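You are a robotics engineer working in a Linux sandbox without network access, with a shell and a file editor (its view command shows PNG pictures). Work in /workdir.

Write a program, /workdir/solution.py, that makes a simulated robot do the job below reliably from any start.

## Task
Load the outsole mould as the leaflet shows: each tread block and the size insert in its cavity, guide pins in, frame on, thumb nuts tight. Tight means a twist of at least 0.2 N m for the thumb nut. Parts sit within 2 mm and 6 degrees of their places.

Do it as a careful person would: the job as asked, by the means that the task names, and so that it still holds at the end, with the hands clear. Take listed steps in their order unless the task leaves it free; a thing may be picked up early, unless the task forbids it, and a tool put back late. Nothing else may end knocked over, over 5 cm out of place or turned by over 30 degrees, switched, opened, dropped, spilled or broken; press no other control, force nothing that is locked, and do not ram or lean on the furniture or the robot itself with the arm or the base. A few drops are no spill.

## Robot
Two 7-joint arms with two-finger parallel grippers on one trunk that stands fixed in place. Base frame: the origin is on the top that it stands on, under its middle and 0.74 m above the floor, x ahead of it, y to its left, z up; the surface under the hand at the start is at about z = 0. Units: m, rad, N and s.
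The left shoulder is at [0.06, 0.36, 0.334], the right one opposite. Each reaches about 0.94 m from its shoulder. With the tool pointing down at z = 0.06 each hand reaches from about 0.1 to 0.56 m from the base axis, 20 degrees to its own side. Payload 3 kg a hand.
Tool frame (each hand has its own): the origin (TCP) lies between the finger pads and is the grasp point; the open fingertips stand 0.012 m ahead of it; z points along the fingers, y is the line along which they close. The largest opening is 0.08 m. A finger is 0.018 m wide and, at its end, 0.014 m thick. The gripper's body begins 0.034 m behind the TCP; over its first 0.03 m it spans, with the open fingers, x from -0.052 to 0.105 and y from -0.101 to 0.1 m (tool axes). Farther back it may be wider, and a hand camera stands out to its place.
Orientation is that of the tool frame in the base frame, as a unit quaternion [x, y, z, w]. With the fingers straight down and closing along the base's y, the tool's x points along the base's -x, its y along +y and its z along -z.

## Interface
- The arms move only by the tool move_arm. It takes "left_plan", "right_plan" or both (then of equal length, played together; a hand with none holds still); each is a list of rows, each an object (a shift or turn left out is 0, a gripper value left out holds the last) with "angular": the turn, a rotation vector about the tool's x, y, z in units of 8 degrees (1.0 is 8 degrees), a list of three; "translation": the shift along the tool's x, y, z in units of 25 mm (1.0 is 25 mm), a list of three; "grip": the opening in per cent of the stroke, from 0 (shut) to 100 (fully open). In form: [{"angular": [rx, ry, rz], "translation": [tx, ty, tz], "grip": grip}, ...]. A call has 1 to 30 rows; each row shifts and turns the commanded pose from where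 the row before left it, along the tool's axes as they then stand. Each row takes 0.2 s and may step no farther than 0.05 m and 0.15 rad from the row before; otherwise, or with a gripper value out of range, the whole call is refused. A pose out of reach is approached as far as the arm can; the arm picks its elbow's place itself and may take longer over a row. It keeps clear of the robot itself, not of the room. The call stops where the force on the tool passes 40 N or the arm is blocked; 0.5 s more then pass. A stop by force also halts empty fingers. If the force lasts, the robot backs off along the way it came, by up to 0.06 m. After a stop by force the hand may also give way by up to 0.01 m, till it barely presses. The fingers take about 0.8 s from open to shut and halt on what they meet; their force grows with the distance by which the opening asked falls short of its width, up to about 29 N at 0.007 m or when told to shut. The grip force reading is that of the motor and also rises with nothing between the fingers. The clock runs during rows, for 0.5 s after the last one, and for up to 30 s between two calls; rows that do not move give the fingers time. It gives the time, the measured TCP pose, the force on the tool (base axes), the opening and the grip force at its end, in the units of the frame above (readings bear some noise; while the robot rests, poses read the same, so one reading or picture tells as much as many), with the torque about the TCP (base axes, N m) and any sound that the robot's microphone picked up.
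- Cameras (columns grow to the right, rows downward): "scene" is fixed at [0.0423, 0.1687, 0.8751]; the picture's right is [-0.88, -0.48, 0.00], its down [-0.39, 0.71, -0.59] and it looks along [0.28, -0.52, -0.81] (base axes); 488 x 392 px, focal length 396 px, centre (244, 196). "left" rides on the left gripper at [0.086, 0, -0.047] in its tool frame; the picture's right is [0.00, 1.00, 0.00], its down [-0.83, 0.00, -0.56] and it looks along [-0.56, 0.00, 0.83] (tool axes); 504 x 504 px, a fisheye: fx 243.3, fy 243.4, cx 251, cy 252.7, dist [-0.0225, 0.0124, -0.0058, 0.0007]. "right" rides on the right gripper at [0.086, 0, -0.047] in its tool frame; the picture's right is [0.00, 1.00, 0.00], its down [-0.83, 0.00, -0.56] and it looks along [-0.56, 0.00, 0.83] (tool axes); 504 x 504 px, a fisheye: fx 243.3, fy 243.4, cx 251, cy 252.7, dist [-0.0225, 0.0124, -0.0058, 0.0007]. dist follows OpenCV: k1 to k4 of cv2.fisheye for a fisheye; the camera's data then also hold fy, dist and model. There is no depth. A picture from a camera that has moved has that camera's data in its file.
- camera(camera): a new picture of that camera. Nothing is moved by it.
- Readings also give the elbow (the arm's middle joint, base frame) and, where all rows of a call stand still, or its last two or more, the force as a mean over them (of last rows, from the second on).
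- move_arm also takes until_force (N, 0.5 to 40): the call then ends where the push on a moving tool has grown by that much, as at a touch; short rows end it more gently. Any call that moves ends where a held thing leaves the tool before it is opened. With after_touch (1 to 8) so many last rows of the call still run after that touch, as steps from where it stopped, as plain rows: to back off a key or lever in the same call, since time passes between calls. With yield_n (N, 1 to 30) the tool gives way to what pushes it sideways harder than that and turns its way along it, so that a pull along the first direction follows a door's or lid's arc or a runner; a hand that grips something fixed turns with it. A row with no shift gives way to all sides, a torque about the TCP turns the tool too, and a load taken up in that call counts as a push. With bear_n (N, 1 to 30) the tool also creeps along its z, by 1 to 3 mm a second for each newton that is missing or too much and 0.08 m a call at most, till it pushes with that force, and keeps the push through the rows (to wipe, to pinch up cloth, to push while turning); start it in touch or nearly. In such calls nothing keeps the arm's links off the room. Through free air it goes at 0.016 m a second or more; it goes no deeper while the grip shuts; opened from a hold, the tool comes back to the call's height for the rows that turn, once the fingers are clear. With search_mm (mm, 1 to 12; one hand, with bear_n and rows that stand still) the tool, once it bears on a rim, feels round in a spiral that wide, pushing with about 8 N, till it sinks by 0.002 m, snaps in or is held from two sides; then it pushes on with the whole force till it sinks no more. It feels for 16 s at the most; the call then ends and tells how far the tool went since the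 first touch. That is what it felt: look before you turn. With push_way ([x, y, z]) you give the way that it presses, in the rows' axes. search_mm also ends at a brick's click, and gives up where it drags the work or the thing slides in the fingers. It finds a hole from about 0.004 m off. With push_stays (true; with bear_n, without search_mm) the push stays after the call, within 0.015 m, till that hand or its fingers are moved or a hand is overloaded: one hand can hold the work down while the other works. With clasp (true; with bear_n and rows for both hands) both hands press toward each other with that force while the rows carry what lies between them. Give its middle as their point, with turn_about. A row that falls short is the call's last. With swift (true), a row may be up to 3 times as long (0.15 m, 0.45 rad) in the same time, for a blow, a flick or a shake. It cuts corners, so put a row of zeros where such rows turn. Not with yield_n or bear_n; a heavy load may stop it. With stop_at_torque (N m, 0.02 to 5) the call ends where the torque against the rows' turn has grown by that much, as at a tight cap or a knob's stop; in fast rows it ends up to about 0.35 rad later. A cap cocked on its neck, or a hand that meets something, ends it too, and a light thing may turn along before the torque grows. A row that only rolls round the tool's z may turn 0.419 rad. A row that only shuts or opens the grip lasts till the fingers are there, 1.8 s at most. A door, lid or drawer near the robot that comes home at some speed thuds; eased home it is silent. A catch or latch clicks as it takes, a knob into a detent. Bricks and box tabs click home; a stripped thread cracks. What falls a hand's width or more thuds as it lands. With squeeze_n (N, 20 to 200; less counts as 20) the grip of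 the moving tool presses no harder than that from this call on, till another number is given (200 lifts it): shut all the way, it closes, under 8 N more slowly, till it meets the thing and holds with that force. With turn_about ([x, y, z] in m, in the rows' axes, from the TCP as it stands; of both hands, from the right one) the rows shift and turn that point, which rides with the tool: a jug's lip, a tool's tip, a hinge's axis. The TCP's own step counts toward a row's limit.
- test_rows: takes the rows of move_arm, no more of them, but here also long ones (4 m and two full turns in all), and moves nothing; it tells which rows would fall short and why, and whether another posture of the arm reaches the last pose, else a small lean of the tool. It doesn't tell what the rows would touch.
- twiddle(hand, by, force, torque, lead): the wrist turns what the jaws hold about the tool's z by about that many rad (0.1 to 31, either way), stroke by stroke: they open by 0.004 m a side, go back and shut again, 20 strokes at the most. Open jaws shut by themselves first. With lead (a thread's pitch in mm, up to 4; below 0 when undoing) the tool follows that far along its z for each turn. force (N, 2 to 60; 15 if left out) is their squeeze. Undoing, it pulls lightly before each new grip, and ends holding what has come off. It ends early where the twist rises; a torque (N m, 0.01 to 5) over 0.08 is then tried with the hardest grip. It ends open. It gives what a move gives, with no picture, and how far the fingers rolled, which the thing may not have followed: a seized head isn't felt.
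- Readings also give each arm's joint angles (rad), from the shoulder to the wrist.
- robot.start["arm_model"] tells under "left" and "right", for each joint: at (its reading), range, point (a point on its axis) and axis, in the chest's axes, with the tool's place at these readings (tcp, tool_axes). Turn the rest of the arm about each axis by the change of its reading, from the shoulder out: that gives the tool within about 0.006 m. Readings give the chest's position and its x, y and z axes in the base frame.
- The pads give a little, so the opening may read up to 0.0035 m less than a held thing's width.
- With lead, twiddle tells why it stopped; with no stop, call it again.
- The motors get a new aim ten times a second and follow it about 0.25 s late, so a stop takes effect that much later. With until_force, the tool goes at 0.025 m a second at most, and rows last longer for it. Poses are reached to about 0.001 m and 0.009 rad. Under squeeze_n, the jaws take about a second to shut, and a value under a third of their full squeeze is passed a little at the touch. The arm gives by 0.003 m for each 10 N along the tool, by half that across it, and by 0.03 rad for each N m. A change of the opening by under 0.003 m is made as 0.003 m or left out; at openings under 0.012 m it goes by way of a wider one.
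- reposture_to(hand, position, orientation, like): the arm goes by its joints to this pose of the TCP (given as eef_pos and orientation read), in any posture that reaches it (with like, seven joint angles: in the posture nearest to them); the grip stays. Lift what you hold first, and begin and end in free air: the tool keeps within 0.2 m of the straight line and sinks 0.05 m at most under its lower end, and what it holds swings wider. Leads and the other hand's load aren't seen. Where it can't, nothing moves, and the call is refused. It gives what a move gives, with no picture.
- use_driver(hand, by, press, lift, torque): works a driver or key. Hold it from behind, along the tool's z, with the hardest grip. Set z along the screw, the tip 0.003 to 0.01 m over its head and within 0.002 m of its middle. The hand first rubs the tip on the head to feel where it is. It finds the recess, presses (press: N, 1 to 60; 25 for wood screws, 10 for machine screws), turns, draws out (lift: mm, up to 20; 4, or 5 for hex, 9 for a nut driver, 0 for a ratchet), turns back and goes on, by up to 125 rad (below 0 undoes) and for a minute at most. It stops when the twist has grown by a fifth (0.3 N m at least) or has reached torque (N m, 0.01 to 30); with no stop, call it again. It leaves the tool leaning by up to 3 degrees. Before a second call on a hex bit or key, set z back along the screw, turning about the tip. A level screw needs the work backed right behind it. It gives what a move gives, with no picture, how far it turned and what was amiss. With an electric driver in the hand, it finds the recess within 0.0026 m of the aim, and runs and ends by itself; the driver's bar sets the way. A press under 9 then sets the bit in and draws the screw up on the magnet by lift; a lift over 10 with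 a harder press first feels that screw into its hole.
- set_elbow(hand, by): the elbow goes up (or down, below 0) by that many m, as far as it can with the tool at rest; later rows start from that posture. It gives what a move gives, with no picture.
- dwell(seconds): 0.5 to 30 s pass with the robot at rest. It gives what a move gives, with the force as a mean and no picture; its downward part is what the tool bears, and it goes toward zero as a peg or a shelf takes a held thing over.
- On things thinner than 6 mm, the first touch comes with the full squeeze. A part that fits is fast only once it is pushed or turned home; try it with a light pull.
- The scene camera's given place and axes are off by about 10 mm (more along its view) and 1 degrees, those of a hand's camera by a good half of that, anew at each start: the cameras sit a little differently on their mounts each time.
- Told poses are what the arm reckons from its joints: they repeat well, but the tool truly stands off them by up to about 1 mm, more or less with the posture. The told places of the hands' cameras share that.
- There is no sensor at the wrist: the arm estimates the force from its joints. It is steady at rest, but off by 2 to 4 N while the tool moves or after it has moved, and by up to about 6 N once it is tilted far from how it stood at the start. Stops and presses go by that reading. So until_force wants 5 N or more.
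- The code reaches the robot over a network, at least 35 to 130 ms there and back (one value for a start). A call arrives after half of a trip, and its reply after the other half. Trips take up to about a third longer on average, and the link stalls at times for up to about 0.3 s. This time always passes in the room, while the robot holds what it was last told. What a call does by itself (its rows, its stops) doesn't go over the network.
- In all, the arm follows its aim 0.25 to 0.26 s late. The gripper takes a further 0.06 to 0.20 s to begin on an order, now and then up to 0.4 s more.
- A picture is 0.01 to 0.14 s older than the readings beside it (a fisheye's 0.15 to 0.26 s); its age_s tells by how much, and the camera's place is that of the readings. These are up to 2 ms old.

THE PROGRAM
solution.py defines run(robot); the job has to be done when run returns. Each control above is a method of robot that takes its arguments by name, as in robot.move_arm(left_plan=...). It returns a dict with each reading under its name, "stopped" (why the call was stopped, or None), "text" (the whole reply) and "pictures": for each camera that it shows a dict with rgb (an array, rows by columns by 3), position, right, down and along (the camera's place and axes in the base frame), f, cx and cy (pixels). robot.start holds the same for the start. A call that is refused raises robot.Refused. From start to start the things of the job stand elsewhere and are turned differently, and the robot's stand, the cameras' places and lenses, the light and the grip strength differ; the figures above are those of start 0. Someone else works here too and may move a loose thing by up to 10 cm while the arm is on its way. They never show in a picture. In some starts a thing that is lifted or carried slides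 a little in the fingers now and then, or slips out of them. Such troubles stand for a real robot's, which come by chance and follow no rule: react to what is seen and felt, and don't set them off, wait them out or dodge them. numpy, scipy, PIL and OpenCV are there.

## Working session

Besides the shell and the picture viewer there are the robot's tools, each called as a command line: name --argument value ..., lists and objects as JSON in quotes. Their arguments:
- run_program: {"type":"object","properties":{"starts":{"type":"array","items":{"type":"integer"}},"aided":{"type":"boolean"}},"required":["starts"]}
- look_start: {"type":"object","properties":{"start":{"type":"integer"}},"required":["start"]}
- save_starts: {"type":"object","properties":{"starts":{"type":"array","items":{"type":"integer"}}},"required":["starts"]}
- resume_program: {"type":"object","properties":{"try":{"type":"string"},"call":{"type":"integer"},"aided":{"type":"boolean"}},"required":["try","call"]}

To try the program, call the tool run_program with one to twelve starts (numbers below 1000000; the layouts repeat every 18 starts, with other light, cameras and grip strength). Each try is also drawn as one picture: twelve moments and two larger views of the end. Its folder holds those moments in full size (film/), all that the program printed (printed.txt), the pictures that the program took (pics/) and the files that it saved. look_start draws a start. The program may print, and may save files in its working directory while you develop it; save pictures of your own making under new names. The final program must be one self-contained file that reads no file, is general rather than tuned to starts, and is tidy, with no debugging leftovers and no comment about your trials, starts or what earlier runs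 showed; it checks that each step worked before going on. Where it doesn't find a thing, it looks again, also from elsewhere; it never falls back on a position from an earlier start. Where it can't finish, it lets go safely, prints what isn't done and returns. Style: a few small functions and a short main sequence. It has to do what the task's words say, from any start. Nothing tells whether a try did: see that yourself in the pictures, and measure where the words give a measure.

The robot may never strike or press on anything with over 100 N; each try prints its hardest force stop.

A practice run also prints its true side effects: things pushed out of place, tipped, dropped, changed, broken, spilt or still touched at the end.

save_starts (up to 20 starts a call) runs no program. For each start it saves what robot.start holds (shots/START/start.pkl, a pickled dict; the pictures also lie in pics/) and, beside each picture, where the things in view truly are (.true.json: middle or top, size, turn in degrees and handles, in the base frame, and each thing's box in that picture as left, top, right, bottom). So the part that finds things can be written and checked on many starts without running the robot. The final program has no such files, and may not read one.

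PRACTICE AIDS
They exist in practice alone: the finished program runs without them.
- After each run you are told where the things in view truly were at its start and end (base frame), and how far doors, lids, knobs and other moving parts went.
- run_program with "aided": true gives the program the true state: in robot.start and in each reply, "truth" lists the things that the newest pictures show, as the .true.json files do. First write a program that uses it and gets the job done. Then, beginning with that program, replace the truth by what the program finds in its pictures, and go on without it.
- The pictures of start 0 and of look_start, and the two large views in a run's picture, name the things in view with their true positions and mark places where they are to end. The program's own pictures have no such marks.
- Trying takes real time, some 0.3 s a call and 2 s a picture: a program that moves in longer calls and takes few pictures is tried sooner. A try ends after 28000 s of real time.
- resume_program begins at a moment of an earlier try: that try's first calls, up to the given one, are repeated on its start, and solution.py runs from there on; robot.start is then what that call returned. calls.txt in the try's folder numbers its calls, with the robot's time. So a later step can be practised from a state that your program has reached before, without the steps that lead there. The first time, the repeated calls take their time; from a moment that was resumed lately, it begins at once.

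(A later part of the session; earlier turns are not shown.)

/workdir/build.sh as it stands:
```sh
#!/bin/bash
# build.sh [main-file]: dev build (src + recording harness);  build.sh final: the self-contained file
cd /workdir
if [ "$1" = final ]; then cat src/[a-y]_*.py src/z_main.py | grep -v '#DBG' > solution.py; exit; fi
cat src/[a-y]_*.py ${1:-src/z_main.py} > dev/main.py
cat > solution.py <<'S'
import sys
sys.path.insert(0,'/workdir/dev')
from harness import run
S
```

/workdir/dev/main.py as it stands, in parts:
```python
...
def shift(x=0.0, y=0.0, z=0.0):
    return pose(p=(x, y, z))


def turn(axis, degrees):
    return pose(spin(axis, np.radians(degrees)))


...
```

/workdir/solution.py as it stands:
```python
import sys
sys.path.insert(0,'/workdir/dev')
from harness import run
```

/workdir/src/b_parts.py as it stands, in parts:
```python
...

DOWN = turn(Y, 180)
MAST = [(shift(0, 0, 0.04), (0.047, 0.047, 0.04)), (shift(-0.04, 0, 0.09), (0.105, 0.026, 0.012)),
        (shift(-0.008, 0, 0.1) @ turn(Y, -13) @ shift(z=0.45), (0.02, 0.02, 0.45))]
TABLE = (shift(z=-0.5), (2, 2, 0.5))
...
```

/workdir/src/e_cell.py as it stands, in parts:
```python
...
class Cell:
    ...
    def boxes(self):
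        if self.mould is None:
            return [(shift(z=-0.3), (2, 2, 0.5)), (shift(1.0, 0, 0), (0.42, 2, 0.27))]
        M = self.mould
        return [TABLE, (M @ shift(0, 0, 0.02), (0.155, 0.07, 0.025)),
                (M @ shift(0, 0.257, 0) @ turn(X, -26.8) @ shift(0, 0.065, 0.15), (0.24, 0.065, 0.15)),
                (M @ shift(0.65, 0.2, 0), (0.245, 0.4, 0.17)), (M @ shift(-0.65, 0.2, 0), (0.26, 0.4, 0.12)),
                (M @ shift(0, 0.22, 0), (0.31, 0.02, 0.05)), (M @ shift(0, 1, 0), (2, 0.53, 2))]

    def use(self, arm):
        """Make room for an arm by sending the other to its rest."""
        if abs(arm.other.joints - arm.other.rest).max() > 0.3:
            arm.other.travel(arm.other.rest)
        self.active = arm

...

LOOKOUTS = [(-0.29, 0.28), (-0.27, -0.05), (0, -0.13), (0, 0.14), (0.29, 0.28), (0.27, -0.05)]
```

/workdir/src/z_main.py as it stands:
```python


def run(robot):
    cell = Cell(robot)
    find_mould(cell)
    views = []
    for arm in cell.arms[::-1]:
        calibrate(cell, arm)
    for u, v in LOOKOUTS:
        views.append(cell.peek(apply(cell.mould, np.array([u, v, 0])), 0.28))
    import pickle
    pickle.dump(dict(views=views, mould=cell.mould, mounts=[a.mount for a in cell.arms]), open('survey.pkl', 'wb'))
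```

View /workdir/v/a.png

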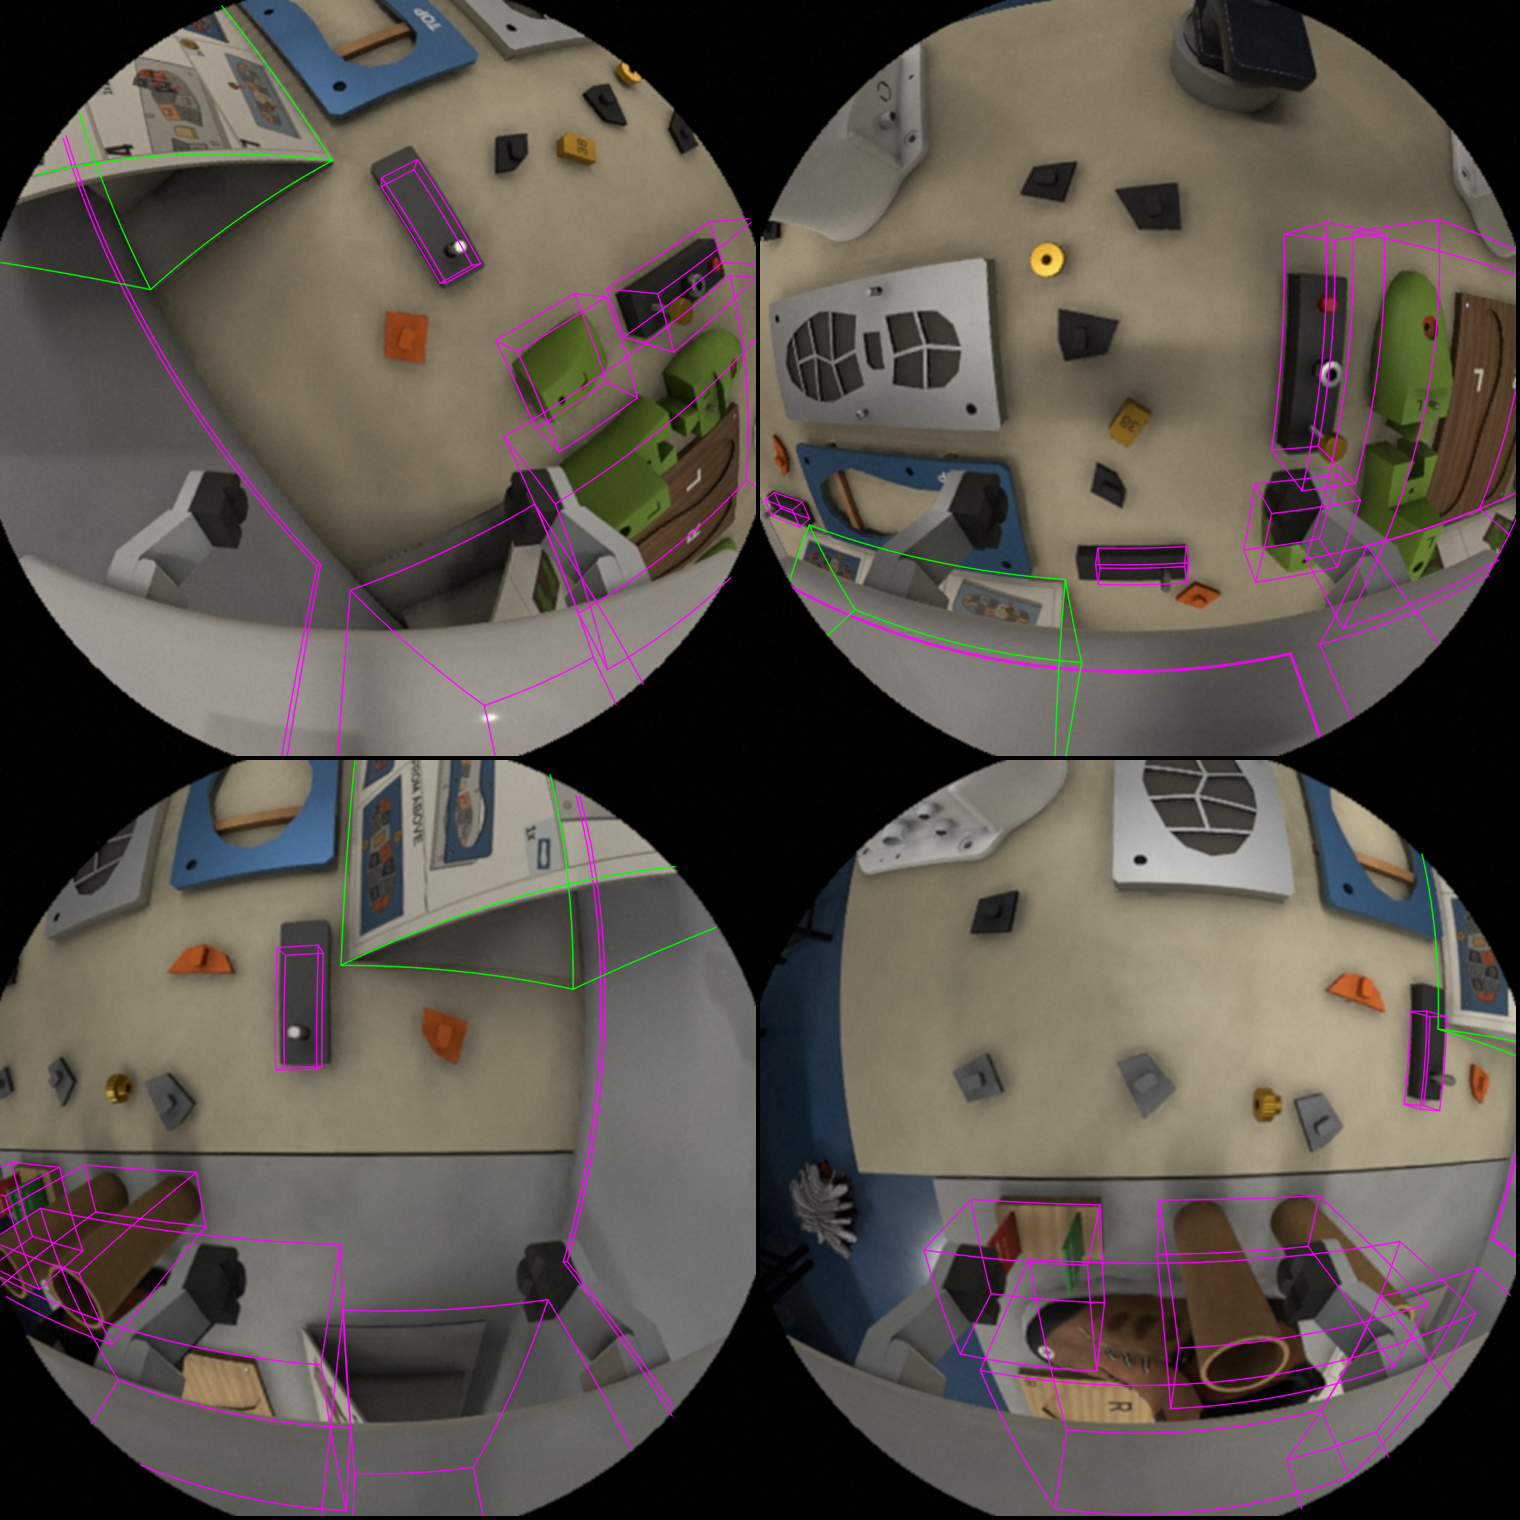

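View /workdir/v/b.png

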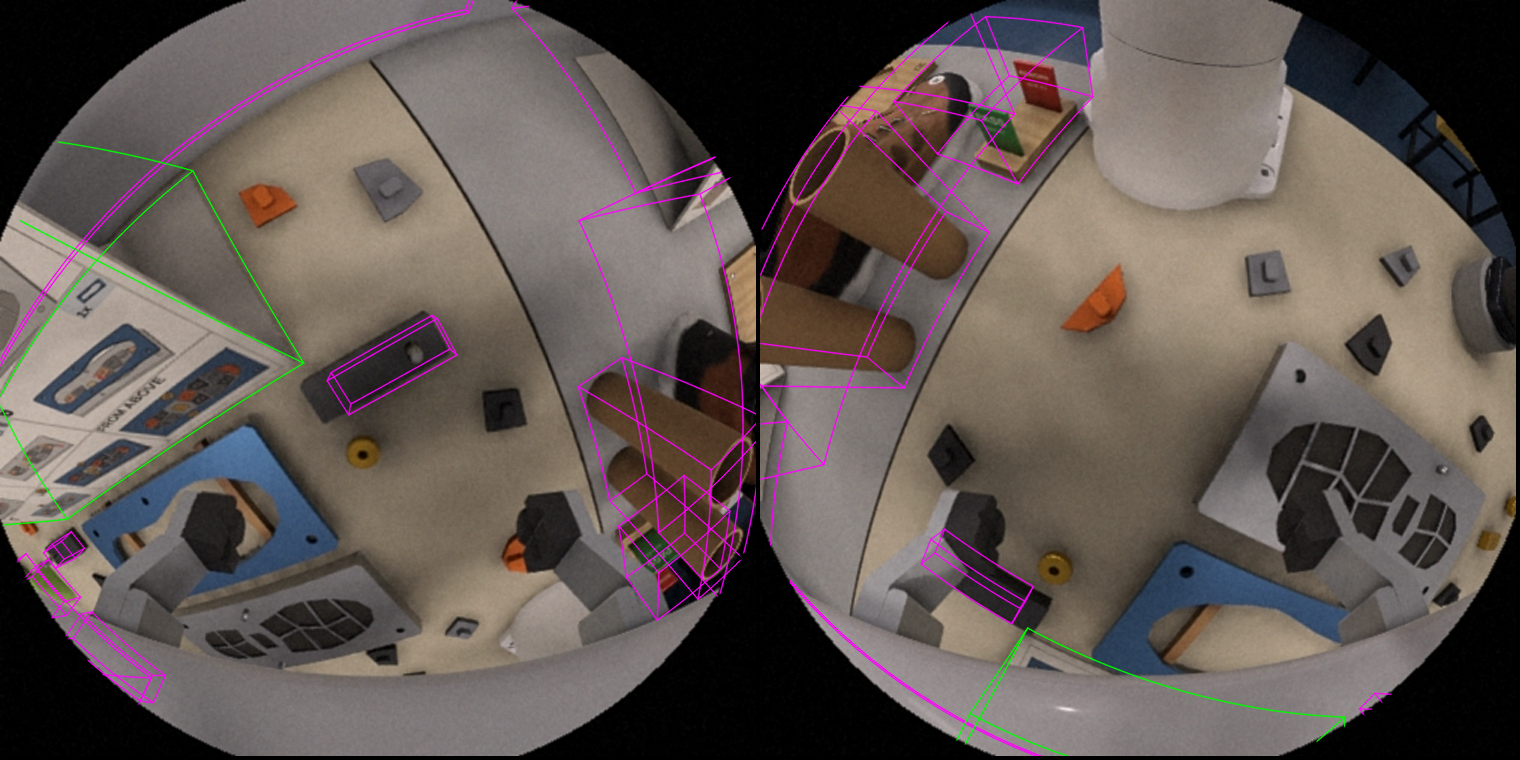

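```bash
cd /workdir && python - <<'E'
s=open('src/b_parts.py').read()
s=s.replace("""DOWN = turn(Y, 180)
""","""NEIGHBOURS = [  # what stands round the mould: x from, x to, y from, y to, height
    (0.405, 0.46, -0.03, 0.12, 0.165), (0.405, 0.52, -0.2, -0.08, 0.09), (0.47, 0.8, -0.15, 0.25, 0.14),
    (-0.44, -0.39, -0.08, 0.1, 0.072), (-0.47, -0.378, 0.135, 0.22, 0.05), (-0.8, -0.46, -0.1, 0.25, 0.11),
    (0.56, 1.1, 0.24, 0.47, 0.27), (-1.1, -0.52, 0.24, 0.47, 0.27), (-2, 2, 0.455, 1, 2),
    (0.198, 0.313, 0.206, 0.242, 0.025), (-0.313, -0.198, 0.206, 0.242, 0.025)]

DOWN = turn(Y, 180)
""")
open('src/b_parts.py','w').write(s)
s=open('src/e_cell.py').read()
a=s.index("        return [TABLE, (M @ shift(0, 0, 0.02)"); b=s.index("    def use(self")
s=s[:a]+"""        return [TABLE, (M @ shift(0, 0, 0.02), (0.155, 0.07, 0.025)),
                (M @ shift(0, 0.2555, 0) @ turn(X, -27.2) @ shift(0, 0.065, 0.15), (0.24, 0.065, 0.15))
                ] + [(M @ shift((a + b) / 2, (c + d) / 2), ((b - a) / 2, (d - c) / 2, h)) for a, b, c, d, h in NEIGHBOURS]

"""+s[b:]
s=s.replace("[(-0.29, 0.28), (-0.27, -0.05), (0, -0.13), (0, 0.14), (0.29, 0.28), (0.27, -0.05)]","[(-0.3, 0.26), (-0.26, -0.06), (0, -0.12), (0, 0.13), (0.25, -0.06), (0.3, 0.26)]")
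open('src/e_cell.py','w').write(s)
s=open('src/z_main.py').read()
s=s.replace("    import pickle\n","    import pickle\n    for v in filter(None, views):\n        del v.light, v.slope; v.rgb = v.rgb.astype(np.uint8)\n    print([v is not None for v in views])\n")
open('dev/m_survey.py','w').write(s)
E
./build.sh dev/m_survey.py
```

```text
(no output)
```

run_program --starts '[0,1,2,4,5,6,8,11,12,14,16,17]' --aided true

```text
start 0: the program ran to its end; ended at 61 s after 36 calls; force stops 0; side effects: none; picture: runs/009_start0/film.png
truly, at the start (base frame, m): orange tread block middle [0.38, -0.573, 0.01], turned 76.0 degrees; grey tread block middle [0.197, -0.658, 0.01], turned 34.0 degrees; grey tread block middle [0.343, -0.686, 0.01], turned 33.0 degrees; black tread block middle [0.241, -0.119, 0.01], turned 176.0 degrees; black tread block middle [0.143, -0.068, 0.01], turned -166.0 degrees; orange tread block middle [0.529, -0.017, 0.01], turned -140.0 degrees; black tread block middle [0.115, -0.148, 0.01], turned -99.0 degrees; black tread block middle [0.374, -0.107, 0.01], turned -118.0 degrees; orange tread block middle [0.571, -0.644, 0.01], turned 82.0 degrees; brass size insert middle [0.312, -0.09, 0.008], turned -124.0 degrees; blue mould frame middle [0.418, -0.35, 0.016], turned -90.0 degrees; guide pin middle [0.468, -0.058, 0.027], turned 90.0 degrees; guide pin middle [0.468, -0.642, 0.027], turned 90.0 degrees; thumb nut middle [0.181, -0.147, 0.009], turned -23.0 degrees; thumb nut middle [0.293, -0.675, 0.013], turned 90.0 degrees; leaflet middle [0.599, -0.377, 0.133], turned -91.0 degrees
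truly, at the end (base frame, m): orange tread block middle [0.38, -0.573, 0.01], turned 76.0 degrees; black tread block middle [0.081, -0.514, 0.01], turned 163.0 degrees; grey tread block middle [0.197, -0.658, 0.01], turned 34.0 degrees; grey tread block middle [0.343, -0.686, 0.01], turned 33.0 degrees; black tread block middle [0.241, -0.119, 0.01], turned 176.0 degrees; black tread block middle [0.143, -0.068, 0.01], turned -166.0 degrees; orange tread block middle [0.529, -0.017, 0.01], turned -140.0 degrees; grey tread block middle [0.063, -0.651, 0.01], turned 11.0 degrees; black tread block middle [0.115, -0.148, 0.01], turned -99.0 degrees; black tread block middle [0.374, -0.107, 0.01], turned -118.0 degrees; orange tread block middle [0.571, -0.644, 0.01], turned 82.0 degrees; brass size insert middle [0.312, -0.09, 0.008], turned -124.0 degrees; blue mould frame middle [0.418, -0.35, 0.016], turned -90.0 degrees; guide pin middle [0.468, -0.058, 0.027], turned 90.0 degrees; guide pin middle [0.468, -0.642, 0.027], turned 90.0 degrees; thumb nut middle [0.181, -0.147, 0.009], turned -23.0 degrees
mould [ 244.53 -350.92] -90.10367987366477
[True, True, True, True, True, True]
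 real 96 s, in calls 82 s

start 1: the program ran to its end; ended at 63 s after 36 calls; force stops 0; side effects: none; picture: runs/009_start1/film.png
truly, at the start (base frame, m): orange tread block middle [0.129, -0.643, 0.01], turned 180.0 degrees; black tread block middle [0.535, -0.649, 0.01], turned -82.0 degrees; grey tread block middle [0.341, -0.609, 0.01], turned -117.0 degrees; grey tread block middle [0.259, -0.572, 0.01], turned -93.0 degrees; black tread block middle [0.293, -0.115, 0.01], turned -60.0 degrees; orange tread block middle [0.384, -0.041, 0.01], turned -125.0 degrees; grey tread block middle [0.407, -0.651, 0.01], turned -84.0 degrees; black tread block middle [0.179, -0.049, 0.01], turned -141.0 degrees; black tread block middle [0.378, -0.137, 0.01], turned 118.0 degrees; orange tread block middle [0.119, -0.56, 0.01], turned -37.0 degrees; brass size insert middle [0.434, -0.163, 0.008], turned -3.0 degrees; blue mould frame middle [0.418, -0.35, 0.016], turned -90.0 degrees; guide pin middle [0.468, -0.058, 0.027], turned 90.0 degrees; guide pin middle [0.468, -0.642, 0.027], turned 90.0 degrees; thumb nut middle [0.555, -0.026, 0.009], turned 145.0 degrees; thumb nut middle [0.411, -0.463, 0.013], turned 127.0 degrees
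truly, at the end (base frame, m): orange tread block middle [0.129, -0.643, 0.01], turned 180.0 degrees; black tread block middle [0.535, -0.649, 0.01], turned -82.0 degrees; grey tread block middle [0.341, -0.609, 0.01], turned -117.0 degrees; grey tread block middle [0.259, -0.572, 0.01], turned -93.0 degrees; black tread block middle [0.081, -0.198, 0.01], turned -141.0 degrees; black tread block middle [0.293, -0.115, 0.01], turned -60.0 degrees; orange tread block middle [0.384, -0.041, 0.01], turned -125.0 degrees; grey tread block middle [0.407, -0.651, 0.01], turned -84.0 degrees; black tread block middle [0.179, -0.049, 0.01], turned -141.0 degrees; black tread block middle [0.378, -0.137, 0.01], turned 118.0 degrees; orange tread block middle [0.119, -0.56, 0.01], turned -37.0 degrees; brass size insert middle [0.434, -0.163, 0.008], turned -3.0 degrees; blue mould frame middle [0.418, -0.35, 0.016], turned -90.0 degrees; guide pin middle [0.468, -0.642, 0.027], turned 90.0 degrees; thumb nut middle [0.411, -0.463, 0.013], turned 127.0 degrees; card tube middle [0.335, -0.783, 0.08], turned 90.0 degrees
mould [ 244.76 -349.05] -90.25847651051635
[True, True, True, True, True, True]
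 real 100 s, in calls 87 s

start 2: the program ran to its end; ended at 60 s after 36 calls; force stops 0; side effects: none; picture: runs/009_start2/film.png
truly, at the start (base frame, m): orange tread block middle [0.393, -0.561, 0.01], turned -152.0 degrees; black tread block middle [0.415, -0.686, 0.01], turned -68.0 degrees; grey tread block middle [0.082, -0.668, 0.01], turned 180.0 degrees; grey tread block middle [0.056, -0.588, 0.01], turned -104.0 degrees; black tread block middle [0.222, -0.1, 0.01], turned 51.0 degrees; orange tread block middle [0.323, -0.015, 0.01], turned -20.0 degrees; grey tread block middle [0.24, -0.609, 0.01], turned -144.0 degrees; black tread block middle [0.13, -0.14, 0.01], turned -99.0 degrees; black tread block middle [0.402, -0.138, 0.01], turned -134.0 degrees; orange tread block middle [0.126, -0.579, 0.01], turned -145.0 degrees; brass size insert middle [0.129, -0.226, 0.008], turned 74.0 degrees; blue mould frame middle [0.412, -0.353, 0.016], turned -90.0 degrees; guide pin middle [0.468, -0.058, 0.027], turned 90.0 degrees; guide pin middle [0.468, -0.642, 0.027], turned 90.0 degrees; thumb nut middle [0.417, -0.243, 0.013], turned -4.0 degrees; thumb nut middle [0.346, -0.696, 0.009], turned 17.0 degrees
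truly, at the end (base frame, m): orange tread block middle [0.393, -0.561, 0.01], turned -152.0 degrees; black tread block middle [0.415, -0.686, 0.01], turned -68.0 degrees; grey tread block middle [0.082, -0.668, 0.01], turned 180.0 degrees; grey tread block middle [0.056, -0.588, 0.01], turned -104.0 degrees; black tread block middle [0.136, -0.019, 0.01], turned 139.0 degrees; black tread block middle [0.222, -0.1, 0.01], turned 51.0 degrees; orange tread block middle [0.323, -0.015, 0.01], turned -20.0 degrees; grey tread block middle [0.24, -0.609, 0.01], turned -144.0 degrees; black tread block middle [0.13, -0.14, 0.01], turned -99.0 degrees; black tread block middle [0.402, -0.138, 0.01], turned -134.0 degrees; orange tread block middle [0.126, -0.579, 0.01], turned -145.0 degrees; brass size insert middle [0.129, -0.226, 0.008], turned 74.0 degrees; blue mould frame middle [0.412, -0.353, 0.016], turned -90.0 degrees; guide pin middle [0.468, -0.058, 0.027], turned 90.0 degrees; guide pin middle [0.468, -0.642, 0.027], turned 90.0 degrees; thumb nut middle [0.417, -0.243, 0.013], turned -4.0 degrees
mould [ 244.   -349.78] -90.45533782718915
[True, True, True, True, True, True]
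 real 98 s, in calls 84 s

start 4: the program ran to its end; ended at 60 s after 36 calls; force stops 0; side effects: none; picture: runs/009_start4/film.png
truly, at the start (base frame, m): orange tread block middle [0.543, -0.452, 0.01], turned 118.0 degrees; black tread block middle [0.182, -0.416, 0.01], turned -64.0 degrees; grey tread block middle [0.373, -0.445, 0.01], turned -93.0 degrees; grey tread block middle [0.293, -0.415, 0.01], turned 30.0 degrees; black tread block middle [0.1, -0.072, 0.01], turned -79.0 degrees; black tread block middle [0.12, 0.028, 0.01], turned 24.0 degrees; orange tread block middle [0.308, 0.14, 0.01], turned -152.0 degrees; grey tread block middle [0.092, -0.203, 0.01], turned -7.0 degrees; black tread block middle [0.22, 0.084, 0.01], turned -102.0 degrees; black tread block middle [0.411, 0.104, 0.01], turned -1.0 degrees; orange tread block middle [0.147, -0.493, 0.01], turned 33.0 degrees; brass size insert middle [0.524, 0.172, 0.008], turned -128.0 degrees; blue mould frame middle [0.418, -0.15, 0.016], turned -90.0 degrees; guide pin middle [0.468, 0.142, 0.027], turned 90.0 degrees; guide pin middle [0.468, -0.442, 0.027], turned 90.0 degrees; thumb nut middle [0.422, -0.086, 0.013], turned 7.0 degrees
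truly, at the end (base frame, m): orange tread block middle [0.543, -0.452, 0.01], turned 118.0 degrees; black tread block middle [0.182, -0.416, 0.01], turned -64.0 degrees; grey tread block middle [0.373, -0.445, 0.01], turned -93.0 degrees; grey tread block middle [0.293, -0.415, 0.01], turned 30.0 degrees; black tread block middle [0.1, -0.072, 0.01], turned -79.0 degrees; black tread block middle [0.12, 0.028, 0.01], turned 24.0 degrees; grey tread block middle [0.092, -0.203, 0.01], turned -7.0 degrees; black tread block middle [0.22, 0.084, 0.01], turned -102.0 degrees; orange tread block middle [0.147, -0.493, 0.01], turned 33.0 degrees; blue mould frame middle [0.418, -0.15, 0.016], turned -90.0 degrees; guide pin middle [0.468, -0.442, 0.027], turned 90.0 degrees; thumb nut middle [0.422, -0.086, 0.013], turned 7.0 degrees; thumb nut middle [0.464, -0.323, 0.011], turned -5.0 degrees; leaflet middle [0.597, -0.15, 0.133], turned -90.0 degrees; card tube middle [0.335, -0.583, 0.08], turned 90.0 degrees; card tube middle [0.245, -0.583, 0.08], turned 90.0 degrees
mould [ 244.51 -150.02] -90.07002950907368
[True, True, True, True, True, True]
 real 106 s, in calls 91 s

start 5: the program ran to its end; ended at 61 s after 35 calls; force stops 0; side effects: none; picture: runs/009_start5/film.png
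truly, at the start (base frame, m): orange tread block middle [0.385, -0.407, 0.01], turned 63.0 degrees; black tread block middle [0.266, -0.252, 0.01], turned 74.0 degrees; grey tread block middle [0.09, -0.02, 0.01], turned 160.0 degrees; grey tread block middle [0.083, -0.094, 0.01], turned 47.0 degrees; black tread block middle [0.041, 0.18, 0.01], turned 20.0 degrees; black tread block middle [0.306, 0.184, 0.01], turned -63.0 degrees; orange tread block middle [0.191, 0.189, 0.01], turned 6.0 degrees; grey tread block middle [0.36, -0.311, 0.01], turned 150.0 degrees; black tread block middle [0.156, 0.267, 0.01], turned -100.0 degrees; black tread block middle [0.386, 0.169, 0.01], turned 67.0 degrees; orange tread block middle [0.164, -0.265, 0.01], turned 167.0 degrees; brass size insert middle [0.333, 0.274, 0.008], turned 63.0 degrees; blue mould frame middle [0.405, -0.045, 0.016], turned -89.0 degrees; guide pin middle [0.468, 0.242, 0.027], turned 90.0 degrees; guide pin middle [0.468, -0.342, 0.027], turned 90.0 degrees; thumb nut middle [0.276, 0.182, 0.012], turned -63.0 degrees
truly, at the end (base frame, m): orange tread block middle [0.385, -0.407, 0.01], turned 63.0 degrees; black tread block middle [0.266, -0.252, 0.01], turned 74.0 degrees; grey tread block middle [0.09, -0.02, 0.01], turned 160.0 degrees; grey tread block middle [0.083, -0.094, 0.01], turned 47.0 degrees; black tread block middle [0.041, 0.18, 0.01], turned 20.0 degrees; orange tread block middle [0.191, 0.189, 0.01], turned 6.0 degrees; grey tread block middle [0.36, -0.311, 0.01], turned 150.0 degrees; black tread block middle [0.156, 0.267, 0.01], turned -100.0 degrees; black tread block middle [0.386, 0.169, 0.01], turned 67.0 degrees; orange tread block middle [0.164, -0.265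, 0.01], turned 167.0 degrees; brass size insert middle [0.333, 0.274, 0.008], turned 63.0 degrees; blue mould frame middle [0.405, -0.045, 0.016], turned -89.0 degrees; guide pin middle [0.468, 0.242, 0.027], turned 90.0 degrees; guide pin middle [0.468, -0.342, 0.027], turned 90.0 degrees; thumb nut middle [0.534, -0.345, 0.009], turned 37.0 degrees; card tube middle [0.335, -0.483, 0.08], turned 90.0 degrees
mould [244.74 -49.89] -90.10466991598496
[True, True, True, True, True, True]
 real 103 s, in calls 88 s

start 6: the program ran to its end; ended at 60 s after 35 calls; force stops 0; side effects: none; picture: runs/009_start6/film.png
truly, at the start (base frame, m): orange tread block middle [0.14, -0.155, 0.01], turned -48.0 degrees; black tread block middle [0.3, -0.269, 0.01], turned 18.0 degrees; grey tread block middle [0.384, -0.359, 0.01], turned -33.0 degrees; grey tread block middle [0.133, -0.252, 0.01], turned -176.0 degrees; black tread block middle [0.206, 0.199, 0.01], turned 140.0 degrees; black tread block middle [0.328, 0.194, 0.01], turned -94.0 degrees; orange tread block middle [0.086, -0.008, 0.01], turned -16.0 degrees; grey tread block middle [0.2, -0.272, 0.01], turned 46.0 degrees; black tread block middle [0.202, 0.279, 0.01], turned -76.0 degrees; black tread block middle [0.62, 0.214, 0.01], turned 42.0 degrees; orange tread block middle [0.031, -0.24, 0.01], turned -41.0 degrees; brass size insert middle [0.131, 0.056, 0.008], turned 114.0 degrees; blue mould frame middle [0.418, -0.05, 0.016], turned -90.0 degrees; guide pin middle [0.468, 0.242, 0.027], turned 90.0 degrees; guide pin middle [0.468, -0.342, 0.027], turned 90.0 degrees; thumb nut middle [0.238, 0.194, 0.009], turned 173.0 degrees
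truly, at the end (base frame, m): orange tread block middle [0.14, -0.155, 0.01], turned -48.0 degrees; black tread block middle [0.3, -0.269, 0.01], turned 18.0 degrees; grey tread block middle [0.384, -0.359, 0.01], turned -33.0 degrees; grey tread block middle [0.133, -0.252, 0.01], turned -176.0 degrees; black tread block middle [0.206, 0.199, 0.01], turned 140.0 degrees; black tread block middle [0.328, 0.194, 0.01], turned -94.0 degrees; orange tread block middle [0.086, -0.008, 0.01], turned -16.0 degrees; grey tread block middle [0.2, -0.272, 0.01], turned 46.0 degrees; orange tread block middle [0.031, -0.24, 0.01], turned -41.0 degrees; brass size insert middle [0.131, 0.056, 0.008], turned 114.0 degrees; blue mould frame middle [0.418, -0.05, 0.016], turned -90.0 degrees; guide pin middle [0.468, 0.242, 0.027], turned 90.0 degrees; guide pin middle [0.468, -0.342, 0.027], turned 90.0 degrees; thumb nut middle [0.238, 0.194, 0.009], turned 173.0 degrees; thumb nut middle [0.336, -0.148, 0.011], turned -27.0 degrees; card tube middle [0.335, -0.483, 0.08], turned 90.0 degrees
mould [244.66 -49.81] -90.05124526357014
[True, True, True, True, True, True]
 real 98 s, in calls 85 s

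start 8: the program ran to its end; ended at 62 s after 35 calls; force stops 0; side effects: none; picture: runs/009_start8/film.png
truly, at the start (base frame, m): orange tread block middle [0.107, -0.041, 0.01], turned 26.0 degrees; black tread block middle [0.591, -0.377, 0.01], turned 104.0 degrees; grey tread block middle [0.112, -0.162, 0.01], turned -172.0 degrees; grey tread block middle [0.35, -0.391, 0.01], turned 174.0 degrees; black tread block middle [0.277, 0.247, 0.01], turned 17.0 degrees; black tread block middle [0.203, 0.155, 0.01], turned -83.0 degrees; orange tread block middle [0.57, 0.251, 0.01], turned 175.0 degrees; grey tread block middle [0.449, -0.429, 0.01], turned -128.0 degrees; black tread block middle [0.097, 0.038, 0.01], turned -67.0 degrees; black tread block middle [0.023, 0.162, 0.01], turned 130.0 degrees; orange tread block middle [0.333, -0.256, 0.01], turned -109.0 degrees; brass size insert middle [0.359, 0.277, 0.008], turned 19.0 degrees; blue mould frame middle [0.418, -0.05, 0.016], turned -90.0 degrees; guide pin middle [0.468, 0.242, 0.027], turned 90.0 degrees; guide pin middle [0.468, -0.342, 0.027], turned 90.0 degrees; thumb nut middle [0.206, 0.125, 0.01], turned 146.0 degrees
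truly, at the end (base frame, m): orange tread block middle [0.107, -0.041, 0.01], turned 26.0 degrees; black tread block middle [0.591, -0.377, 0.01], turned 104.0 degrees; grey tread block middle [0.112, -0.162, 0.01], turned -172.0 degrees; grey tread block middle [0.35, -0.391, 0.01], turned 174.0 degrees; black tread block middle [0.277, 0.247, 0.01], turned 17.0 degrees; black tread block middle [0.203, 0.155, 0.01], turned -83.0 degrees; grey tread block middle [0.449, -0.429, 0.01], turned -128.0 degrees; black tread block middle [0.097, 0.038, 0.01], turned -67.0 degrees; black tread block middle [0.023, 0.162, 0.01], turned 130.0 degrees; orange tread block middle [0.333, -0.256, 0.01], turned -109.0 degrees; brass size insert middle [0.359, 0.277, 0.008], turned 19.0 degrees; blue mould frame middle [0.418, -0.05, 0.016], turned -90.0 degrees; guide pin middle [0.468, 0.242, 0.027], turned 90.0 degrees; guide pin middle [0.468, -0.342, 0.027], turned 90.0 degrees; thumb nut middle [0.206, 0.125, 0.01], turned 146.0 degrees; thumb nut middle [0.258, -0.018, 0.029], turned 58.0 degrees
mould [243.95 -50.11] -90.0654290545349
[True, True, True, True, True, True]
 real 100 s, in calls 86 s

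start 11: the program ran to its end; ended at 63 s after 36 calls; force stops 0; side effects: none; picture: runs/009_start11/film.png
truly, at the start (base frame, m): orange tread block middle [0.399, -0.566, 0.01], turned -151.0 degrees; black tread block middle [0.389, -0.679, 0.01], turned 118.0 degrees; grey tread block middle [0.031, -0.576, 0.01], turned 179.0 degrees; grey tread block middle [0.169, -0.564, 0.01], turned -98.0 degrees; black tread block middle [0.211, -0.059, 0.01], turned -12.0 degrees; black tread block middle [0.207, -0.142, 0.01], turned -112.0 degrees; orange tread block middle [0.086, -0.227, 0.01], turned 13.0 degrees; grey tread block middle [0.219, -0.654, 0.01], turned -48.0 degrees; black tread block middle [0.292, -0.041, 0.01], turned -116.0 degrees; orange tread block middle [0.288, -0.587, 0.01], turned -79.0 degrees; brass size insert middle [0.564, -0.06, 0.008], turned 17.0 degrees; blue mould frame middle [0.418, -0.35, 0.016], turned -90.0 degrees; guide pin middle [0.468, -0.058, 0.027], turned 90.0 degrees; guide pin middle [0.468, -0.642, 0.027], turned 90.0 degrees; thumb nut middle [0.227, -0.245, 0.027], turned 42.0 degrees; thumb nut middle [0.191, -0.526, 0.009], turned -157.0 degrees
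truly, at the end (base frame, m): orange tread block middle [0.399, -0.566, 0.01], turned -151.0 degrees; black tread block middle [0.389, -0.679, 0.01], turned 118.0 degrees; grey tread block middle [0.031, -0.576, 0.01], turned 179.0 degrees; grey tread block middle [0.169, -0.564, 0.01], turned -98.0 degrees; black tread block middle [0.211, -0.059, 0.01], turned -12.0 degrees; black tread block middle [0.207, -0.142, 0.01], turned -112.0 degrees; orange tread block middle [0.086, -0.227, 0.01], turned 13.0 degrees; grey tread block middle [0.219, -0.654, 0.01], turned -48.0 degrees; black tread block middle [0.074, -0.083, 0.01], turned 18.0 degrees; black tread block middle [0.292, -0.041, 0.01], turned -116.0 degrees; orange tread block middle [0.288, -0.587, 0.01], turned -79.0 degrees; brass size insert middle [0.564, -0.06, 0.008], turned 17.0 degrees; blue mould frame middle [0.418, -0.35, 0.016], turned -90.0 degrees; guide pin middle [0.468, -0.058, 0.027], turned 90.0 degrees; guide pin middle [0.468, -0.642, 0.027], turned 90.0 degrees; thumb nut middle [0.227, -0.245, 0.027], turned 42.0 degrees
mould [ 244.89 -350.7 ] -89.95125971820991
[True, True, True, True, True, True]
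 real 104 s, in calls 91 s

start 12: the program ran to its end; ended at 69 s after 39 calls; force stops 0; side effects: none; picture: runs/009_start12/film.png
truly, at the start (base frame, m): orange tread block middle [0.629, -0.624, 0.01], turned 51.0 degrees; black tread block middle [0.325, -0.609, 0.01], turned -145.0 degrees; grey tread block middle [0.093, -0.509, 0.01], turned -20.0 degrees; grey tread block middle [0.095, -0.595, 0.01], turned 171.0 degrees; black tread block middle [0.301, -0.112, 0.01], turned 66.0 degrees; black tread block middle [0.399, -0.056, 0.01], turned 80.0 degrees; orange tread block middle [0.273, 0.007, 0.01], turned -44.0 degrees; grey tread block middle [0.257, -0.603, 0.01], turned -85.0 degrees; black tread block middle [0.103, 0.042, 0.01], turned -111.0 degrees; black tread block middle [0.528, -0.038, 0.01], turned -84.0 degrees; orange tread block middle [0.185, -0.545, 0.01], turned -92.0 degrees; brass size insert middle [0.059, -0.158, 0.008], turned -25.0 degrees; blue mould frame middle [0.418, -0.3, 0.016], turned -90.0 degrees; guide pin middle [0.468, -0.008, 0.027], turned 90.0 degrees; guide pin middle [0.468, -0.592, 0.027], turned 90.0 degrees; thumb nut middle [0.419, -0.241, 0.009], turned -120.0 degrees
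truly, at the end (base frame, m): orange tread block middle [0.629, -0.624, 0.01], turned 51.0 degrees; black tread block middle [0.325, -0.609, 0.01], turned -145.0 degrees; grey tread block middle [0.093, -0.509, 0.01], turned -20.0 degrees; grey tread block middle [0.095, -0.595, 0.01], turned 171.0 degrees; black tread block middle [0.301, -0.112, 0.01], turned 66.0 degrees; black tread block middle [0.399, -0.056, 0.01], turned 80.0 degrees; orange tread block middle [0.273, 0.007, 0.01], turned -44.0 degrees; grey tread block middle [0.257, -0.603, 0.01], turned -85.0 degrees; black tread block middle [0.103, 0.042, 0.01], turned -111.0 degrees; black tread block middle [0.528, -0.038, 0.01], turned -84.0 degrees; orange tread block middle [0.185, -0.545, 0.01], turned -92.0 degrees; brass size insert middle [0.059, -0.158, 0.008], turned -25.0 degrees; blue mould frame middle [0.418, -0.3, 0.016], turned -90.0 degrees; guide pin middle [0.468, -0.008, 0.027], turned 90.0 degrees; guide pin middle [0.468, -0.592, 0.027], turned 90.0 degrees; thumb nut middle [0.419, -0.241, 0.009], turned -120.0 degrees
mould [ 245.59 -299.79] -89.89420611049637
[True, True, True, True, True, True]
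 real 107 s, in calls 92 s

start 14: the program ran to its end; ended at 60 s after 36 calls; force stops 0; side effects: none; picture: runs/009_start14/film.png
truly, at the start (base frame, m): orange tread block middle [0.589, -0.705, 0.01], turned -120.0 degrees; black tread block middle [0.143, -0.511, 0.01], turned 171.0 degrees; grey tread block middle [0.354, -0.651, 0.01], turned -121.0 degrees; grey tread block middle [0.356, -0.578, 0.01], turned 134.0 degrees; black tread block middle [0.261, -0.059, 0.01], turned -176.0 degrees; orange tread block middle [0.176, -0.079, 0.01], turned -176.0 degrees; grey tread block middle [0.54, -0.614, 0.01], turned 145.0 degrees; black tread block middle [0.288, -0.126, 0.01], turned 96.0 degrees; black tread block middle [0.358, -0.116, 0.01], turned 148.0 degrees; orange tread block middle [0.111, -0.66, 0.01], turned 115.0 degrees; brass size insert middle [0.126, -0.139, 0.008], turned 5.0 degrees; blue mould frame middle [0.418, -0.35, 0.016], turned -90.0 degrees; guide pin middle [0.468, -0.058, 0.027], turned 90.0 degrees; guide pin middle [0.468, -0.642, 0.027], turned 90.0 degrees; thumb nut middle [0.392, -0.158, 0.009], turned -20.0 degrees; thumb nut middle [0.199, -0.552, 0.009], turned 57.0 degrees
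truly, at the end (base frame, m): orange tread block middle [0.589, -0.705, 0.01], turned -120.0 degrees; black tread block middle [0.143, -0.511, 0.01], turned 171.0 degrees; grey tread block middle [0.354, -0.651, 0.01], turned -121.0 degrees; grey tread block middle [0.356, -0.578, 0.01], turned 134.0 degrees; black tread block middle [0.261, -0.059, 0.01], turned -176.0 degrees; black tread block middle [0.111, -0.014, 0.01], turned -101.0 degrees; orange tread block middle [0.176, -0.079, 0.01], turned -176.0 degrees; grey tread block middle [0.54, -0.614, 0.01], turned 145.0 degrees; black tread block middle [0.288, -0.126, 0.01], turned 96.0 degrees; black tread block middle [0.358, -0.116, 0.01], turned 148.0 degrees; orange tread block middle [0.111, -0.66, 0.01], turned 115.0 degrees; brass size insert middle [0.126, -0.139, 0.008], turned 5.0 degrees; blue mould frame middle [0.418, -0.35, 0.016], turned -90.0 degrees; guide pin middle [0.468, -0.058, 0.027], turned 90.0 degrees; guide pin middle [0.468, -0.642, 0.027], turned 90.0 degrees; thumb nut middle [0.392, -0.158, 0.009], turned -20.0 degrees
mould [ 244.59 -350.63] -89.99947777669618
[True, True, True, True, True, True]
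 real 107 s, in calls 91 s

start 16: the program ran to its end; ended at 58 s after 35 calls; force stops 0; side effects: none; picture: runs/009_start16/film.png
truly, at the start (base frame, m): black tread block middle [0.308, -0.413, 0.01], turned 68.0 degrees; grey tread block middle [0.295, -0.34, 0.01], turned 150.0 degrees; black tread block middle [0.211, 0.177, 0.01], turned -152.0 degrees; black tread block middle [0.368, 0.172, 0.01], turned -171.0 degrees; orange tread block middle [0.296, 0.205, 0.01], turned -23.0 degrees; grey tread block middle [0.36, -0.262, 0.01], turned -70.0 degrees; black tread block middle [0.431, 0.298, 0.01], turned -154.0 degrees; brass size insert middle [0.526, 0.304, 0.008], turned 122.0 degrees; blue mould frame middle [0.418, -0.05, 0.016], turned -90.0 degrees; guide pin middle [0.468, 0.242, 0.027], turned 90.0 degrees; guide pin middle [0.468, -0.342, 0.027], turned 90.0 degrees; thumb nut middle [0.339, -0.078, 0.013], turned -90.0 degrees; thumb nut middle [0.432, -0.068, 0.009], turned 152.0 degrees; leaflet middle [0.597, -0.05, 0.133], turned -90.0 degrees; left instep block middle [0.421, 0.373, 0.024], turned -177.0 degrees; thumb screw middle [0.317, 0.365, 0.037], turned 90.0 degrees
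truly, at the end (base frame, m): orange tread block middle [0.118, -0.076, 0.01], turned -71.0 degrees; black tread block middle [0.308, -0.413, 0.01], turned 68.0 degrees; grey tread block middle [0.295, -0.34, 0.01], turned 150.0 degrees; black tread block middle [0.368, 0.172, 0.01], turned -171.0 degrees; orange tread block middle [0.296, 0.205, 0.01], turned -23.0 degrees; grey tread block middle [0.36, -0.262, 0.01], turned -70.0 degrees; black tread block middle [0.431, 0.298, 0.01], turned -154.0 degrees; orange tread block middle [0.204, -0.346, 0.01], turned 134.0 degrees; brass size insert middle [0.526, 0.304, 0.008], turned 122.0 degrees; blue mould frame middle [0.418, -0.05, 0.016], turned -90.0 degrees; guide pin middle [0.468, 0.242, 0.027], turned 90.0 degrees; guide pin middle [0.468, -0.342, 0.027], turned 90.0 degrees; thumb nut middle [0.339, -0.078, 0.013], turned -90.0 degrees; thumb nut middle [0.432, -0.068, 0.009], turned 152.0 degrees; card tube middle [0.335, -0.483, 0.08], turned 90.0 degrees; card tube middle [0.245, -0.483, 0.08], turned 90.0 degrees
mould [245.39 -49.93] -89.78364751900412
[True, True, True, True, True, True]
 real 102 s, in calls 85 s

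start 17: the program ran to its end; ended at 62 s after 36 calls; force stops 0; side effects: none; picture: runs/009_start17/film.png
truly, at the start (base frame, m): orange tread block middle [0.07, -0.601, 0.01], turned 161.0 degrees; black tread block middle [0.246, -0.569, 0.01], turned -42.0 degrees; grey tread block middle [0.369, -0.586, 0.01], turned 36.0 degrees; grey tread block middle [0.297, -0.701, 0.01], turned -159.0 degrees; black tread block middle [0.1, -0.098, 0.01], turned -48.0 degrees; black tread block middle [0.303, -0.136, 0.01], turned -116.0 degrees; orange tread block middle [0.216, -0.046, 0.01], turned 105.0 degrees; grey tread block middle [0.069, -0.519, 0.01], turned 14.0 degrees; black tread block middle [0.554, -0.076, 0.01], turned 135.0 degrees; black tread block middle [0.625, -0.021, 0.01], turned -74.0 degrees; orange tread block middle [0.365, -0.659, 0.01], turned -117.0 degrees; brass size insert middle [0.321, -0.06, 0.008], turned -27.0 degrees; blue mould frame middle [0.418, -0.35, 0.016], turned -90.0 degrees; guide pin middle [0.468, -0.058, 0.027], turned 90.0 degrees; guide pin middle [0.468, -0.642, 0.027], turned 90.0 degrees; thumb nut middle [0.392, -0.157, 0.009], turned 58.0 degrees
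truly, at the end (base frame, m): orange tread block middle [0.07, -0.601, 0.01], turned 161.0 degrees; black tread block middle [0.246, -0.569, 0.01], turned -42.0 degrees; grey tread block middle [0.369, -0.586, 0.01], turned 36.0 degrees; grey tread block middle [0.297, -0.701, 0.01], turned -159.0 degrees; black tread block middle [0.1, -0.098, 0.01], turned -48.0 degrees; black tread block middle [0.303, -0.136, 0.01], turned -116.0 degrees; orange tread block middle [0.216, -0.046, 0.01], turned 105.0 degrees; grey tread block middle [0.069, -0.519, 0.01], turned 14.0 degrees; black tread block middle [0.554, -0.076, 0.01], turned 135.0 degrees; black tread block middle [0.625, -0.021, 0.01], turned -74.0 degrees; orange tread block middle [0.365, -0.659, 0.01], turned -117.0 degrees; brass size insert middle [0.321, -0.06, 0.008], turned -27.0 degrees; blue mould frame middle [0.418, -0.35, 0.016], turned -90.0 degrees; guide pin middle [0.468, -0.058, 0.027], turned 90.0 degrees; guide pin middle [0.468, -0.642, 0.027], turned 90.0 degrees; thumb nut middle [0.392, -0.157, 0.009], turned 58.0 degrees
mould [ 244.79 -350.75] -90.06647409834655
[True, True, True, True, True, True]
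 real 102 s, in calls 88 s
```

```bash
cd /workdir; grep -H -E "mount|^mould|Trouble|REFUSED" runs/009_*/log.txt | cut -c6-130
```

```text
009_start0/log.txt:right 4 mount [ -1.1   4.2   1.6   2.7  -0.1  14.   -3.5   2.5 -10.7] rms 0.34
009_start0/log.txt:mould [ 244.53 -349.83] -90.25955525030797
009_start0/log.txt:left 3 mount [ 0.4  6.4 -3.7  7.7  0.8 14.2  1.1  0.   2.7] rms 0.24
009_start0/log.txt:mould [ 244.53 -350.92] -90.10367987366477
009_start1/log.txt:right 4 mount [  1.9   3.    5.3   2.6 -12.6  -7.2  -0.5   6.7   2.7] rms 0.26
009_start1/log.txt:mould [ 246.67 -350.41] -90.0042624266185
009_start1/log.txt:left 3 mount [-0.5 -1.4 10.1  1.4 -7.4 -0.8 -1.4 -1.9 -4.4] rms 0.23
009_start1/log.txt:mould [ 244.76 -349.05] -90.25847651051635
009_start11/log.txt:right 4 mount [  2.2  -2.9   4.    8.3 -10.7  -6.4   5.3   3.6   6.4] rms 0.22
009_start11/log.txt:mould [ 245.16 -349.25] -90.04261421370191
009_start11/log.txt:left 3 mount [-5.6  6.  -0.7 -5.   4.1  0.9  1.5 -0.3  1.6] rms 0.21
009_start11/log.txt:mould [ 244.89 -350.7 ] -89.95125971820991
009_start12/log.txt:right 4 mount [ 0.3  5.1 14.4  4.4 -3.2  7.5 -6.8  3.9 -6.5] rms 0.3
009_start12/log.txt:mould [ 245.16 -300.33] -90.09397586653918
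009_start12/log.txt:left 4 mount [  4.4   1.6   1.7   1.5  -2.3 -12.6  -0.5   0.4   3.5] rms 0.18
009_start12/log.txt:mould [ 245.59 -299.79] -89.89420611049637
009_start14/log.txt:right 4 mount [-5.8  1.4  6.1 -2.8 -2.1  3.8 -0.4  6.4 -3.6] rms 0.31
009_start14/log.txt:mould [ 244.8  -349.36] -89.89634419654868
009_start14/log.txt:left 3 mount [ 1.4  3.7 -4.1  7.9 -7.9  3.8  1.3 -0.2 -1.8] rms 0.28
009_start14/log.txt:mould [ 244.59 -350.63] -89.99947777669618
009_start16/log.txt:right 4 mount [  1.5   4.5   3.2   4.3 -12.4   7.7   0.4   9.4  -8.9] rms 0.44
009_start16/log.txt:mould [244.96 -50.12] -89.80849896807082
009_start16/log.txt:left 3 mount [-0.3  7.1  0.1  0.2 -3.6  3.  -0.2  0.4  0.4] rms 0.19
009_start16/log.txt:mould [245.39 -49.93] -89.78364751900412
009_start17/log.txt:right 4 mount [-1.9  1.1  0.3  0.5 -4.9 -4.1  3.5  4.2  4. ] rms 0.23
009_start17/log.txt:mould [ 244.57 -349.5 ] -90.03987393142889
009_start17/log.txt:left 3 mount [ -0.5   1.4 -11.2   3.7   0.9   4.9   1.2   0.2  -0.5] rms 0.12
009_start17/log.txt:mould [ 244.79 -350.75] -90.06647409834655
009_start2/log.txt:right 4 mount [-0.1 -0.3 -3.7 -6.9 10.6  1.9 -2.6 -1.2  5.6] rms 0.58
009_start2/log.txt:mould [ 246.26 -350.63] -90.0736109319143
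009_start2/log.txt:left 3 mount [  8.7   6.2   2.5   0.1 -10.9  16.7  -0.9  -2.3  -6.7] rms 0.66
009_start2/log.txt:mould [ 244.   -349.78] -90.45533782718915
009_start4/log.txt:right 4 mount [  6.7   2.1  -0.6   3.3 -10.8  -1.7  -3.2  -1.4  -0.2] rms 0.5
009_start4/log.txt:mould [ 243.78 -149.81] -89.94875527128413
009_start4/log.txt:left 4 mount [-3.   3.5  8.9  0.2  4.6 -2.2  0.2  0.7 -2.1] rms 0.56
009_start4/log.txt:mould [ 244.51 -150.02] -90.07002950907368
009_start5/log.txt:right 4 mount [ 1.3 -0.6  1.9  6.5 -1.   1.8  0.2 -2.4  1.1] rms 0.32
009_start5/log.txt:mould [244.9  -50.61] -90.06713827065062
009_start5/log.txt:left 4 mount [-4.6  1.  10.1  6.3  4.4  4.3 -0.7 -0.2 -0.7] rms 0.17
009_start5/log.txt:mould [244.74 -49.89] -90.10466991598496
009_start6/log.txt:right 4 mount [-3.3  0.4  9.8  1.3 -4.  -3.6  4.4  5.8  5.3] rms 0.33
009_start6/log.txt:mould [244.56 -49.22] -89.84607913805468
009_start6/log.txt:left 4 mount [ 1.7 -2.9 -3.5 -8.7 -1.8 -4.7  0.6  0.1 -3.6] rms 0.25
009_start6/log.txt:mould [244.66 -49.81] -90.05124526357014
009_start8/log.txt:right 4 mount [  3.6   4.3 -18.9   4.4   5.8 -10.9  -5.1  -3.8  11.5] rms 0.37
009_start8/log.txt:mould [244.55 -49.74] -90.09653381320078
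009_start8/log.txt:left 4 mount [ 3.   2.1 -4.6  1.2 16.6  5.   0.4 -0.6  0.5] rms 0.32
009_start8/log.txt:mould [243.95 -50.11] -90.0654290545349
```

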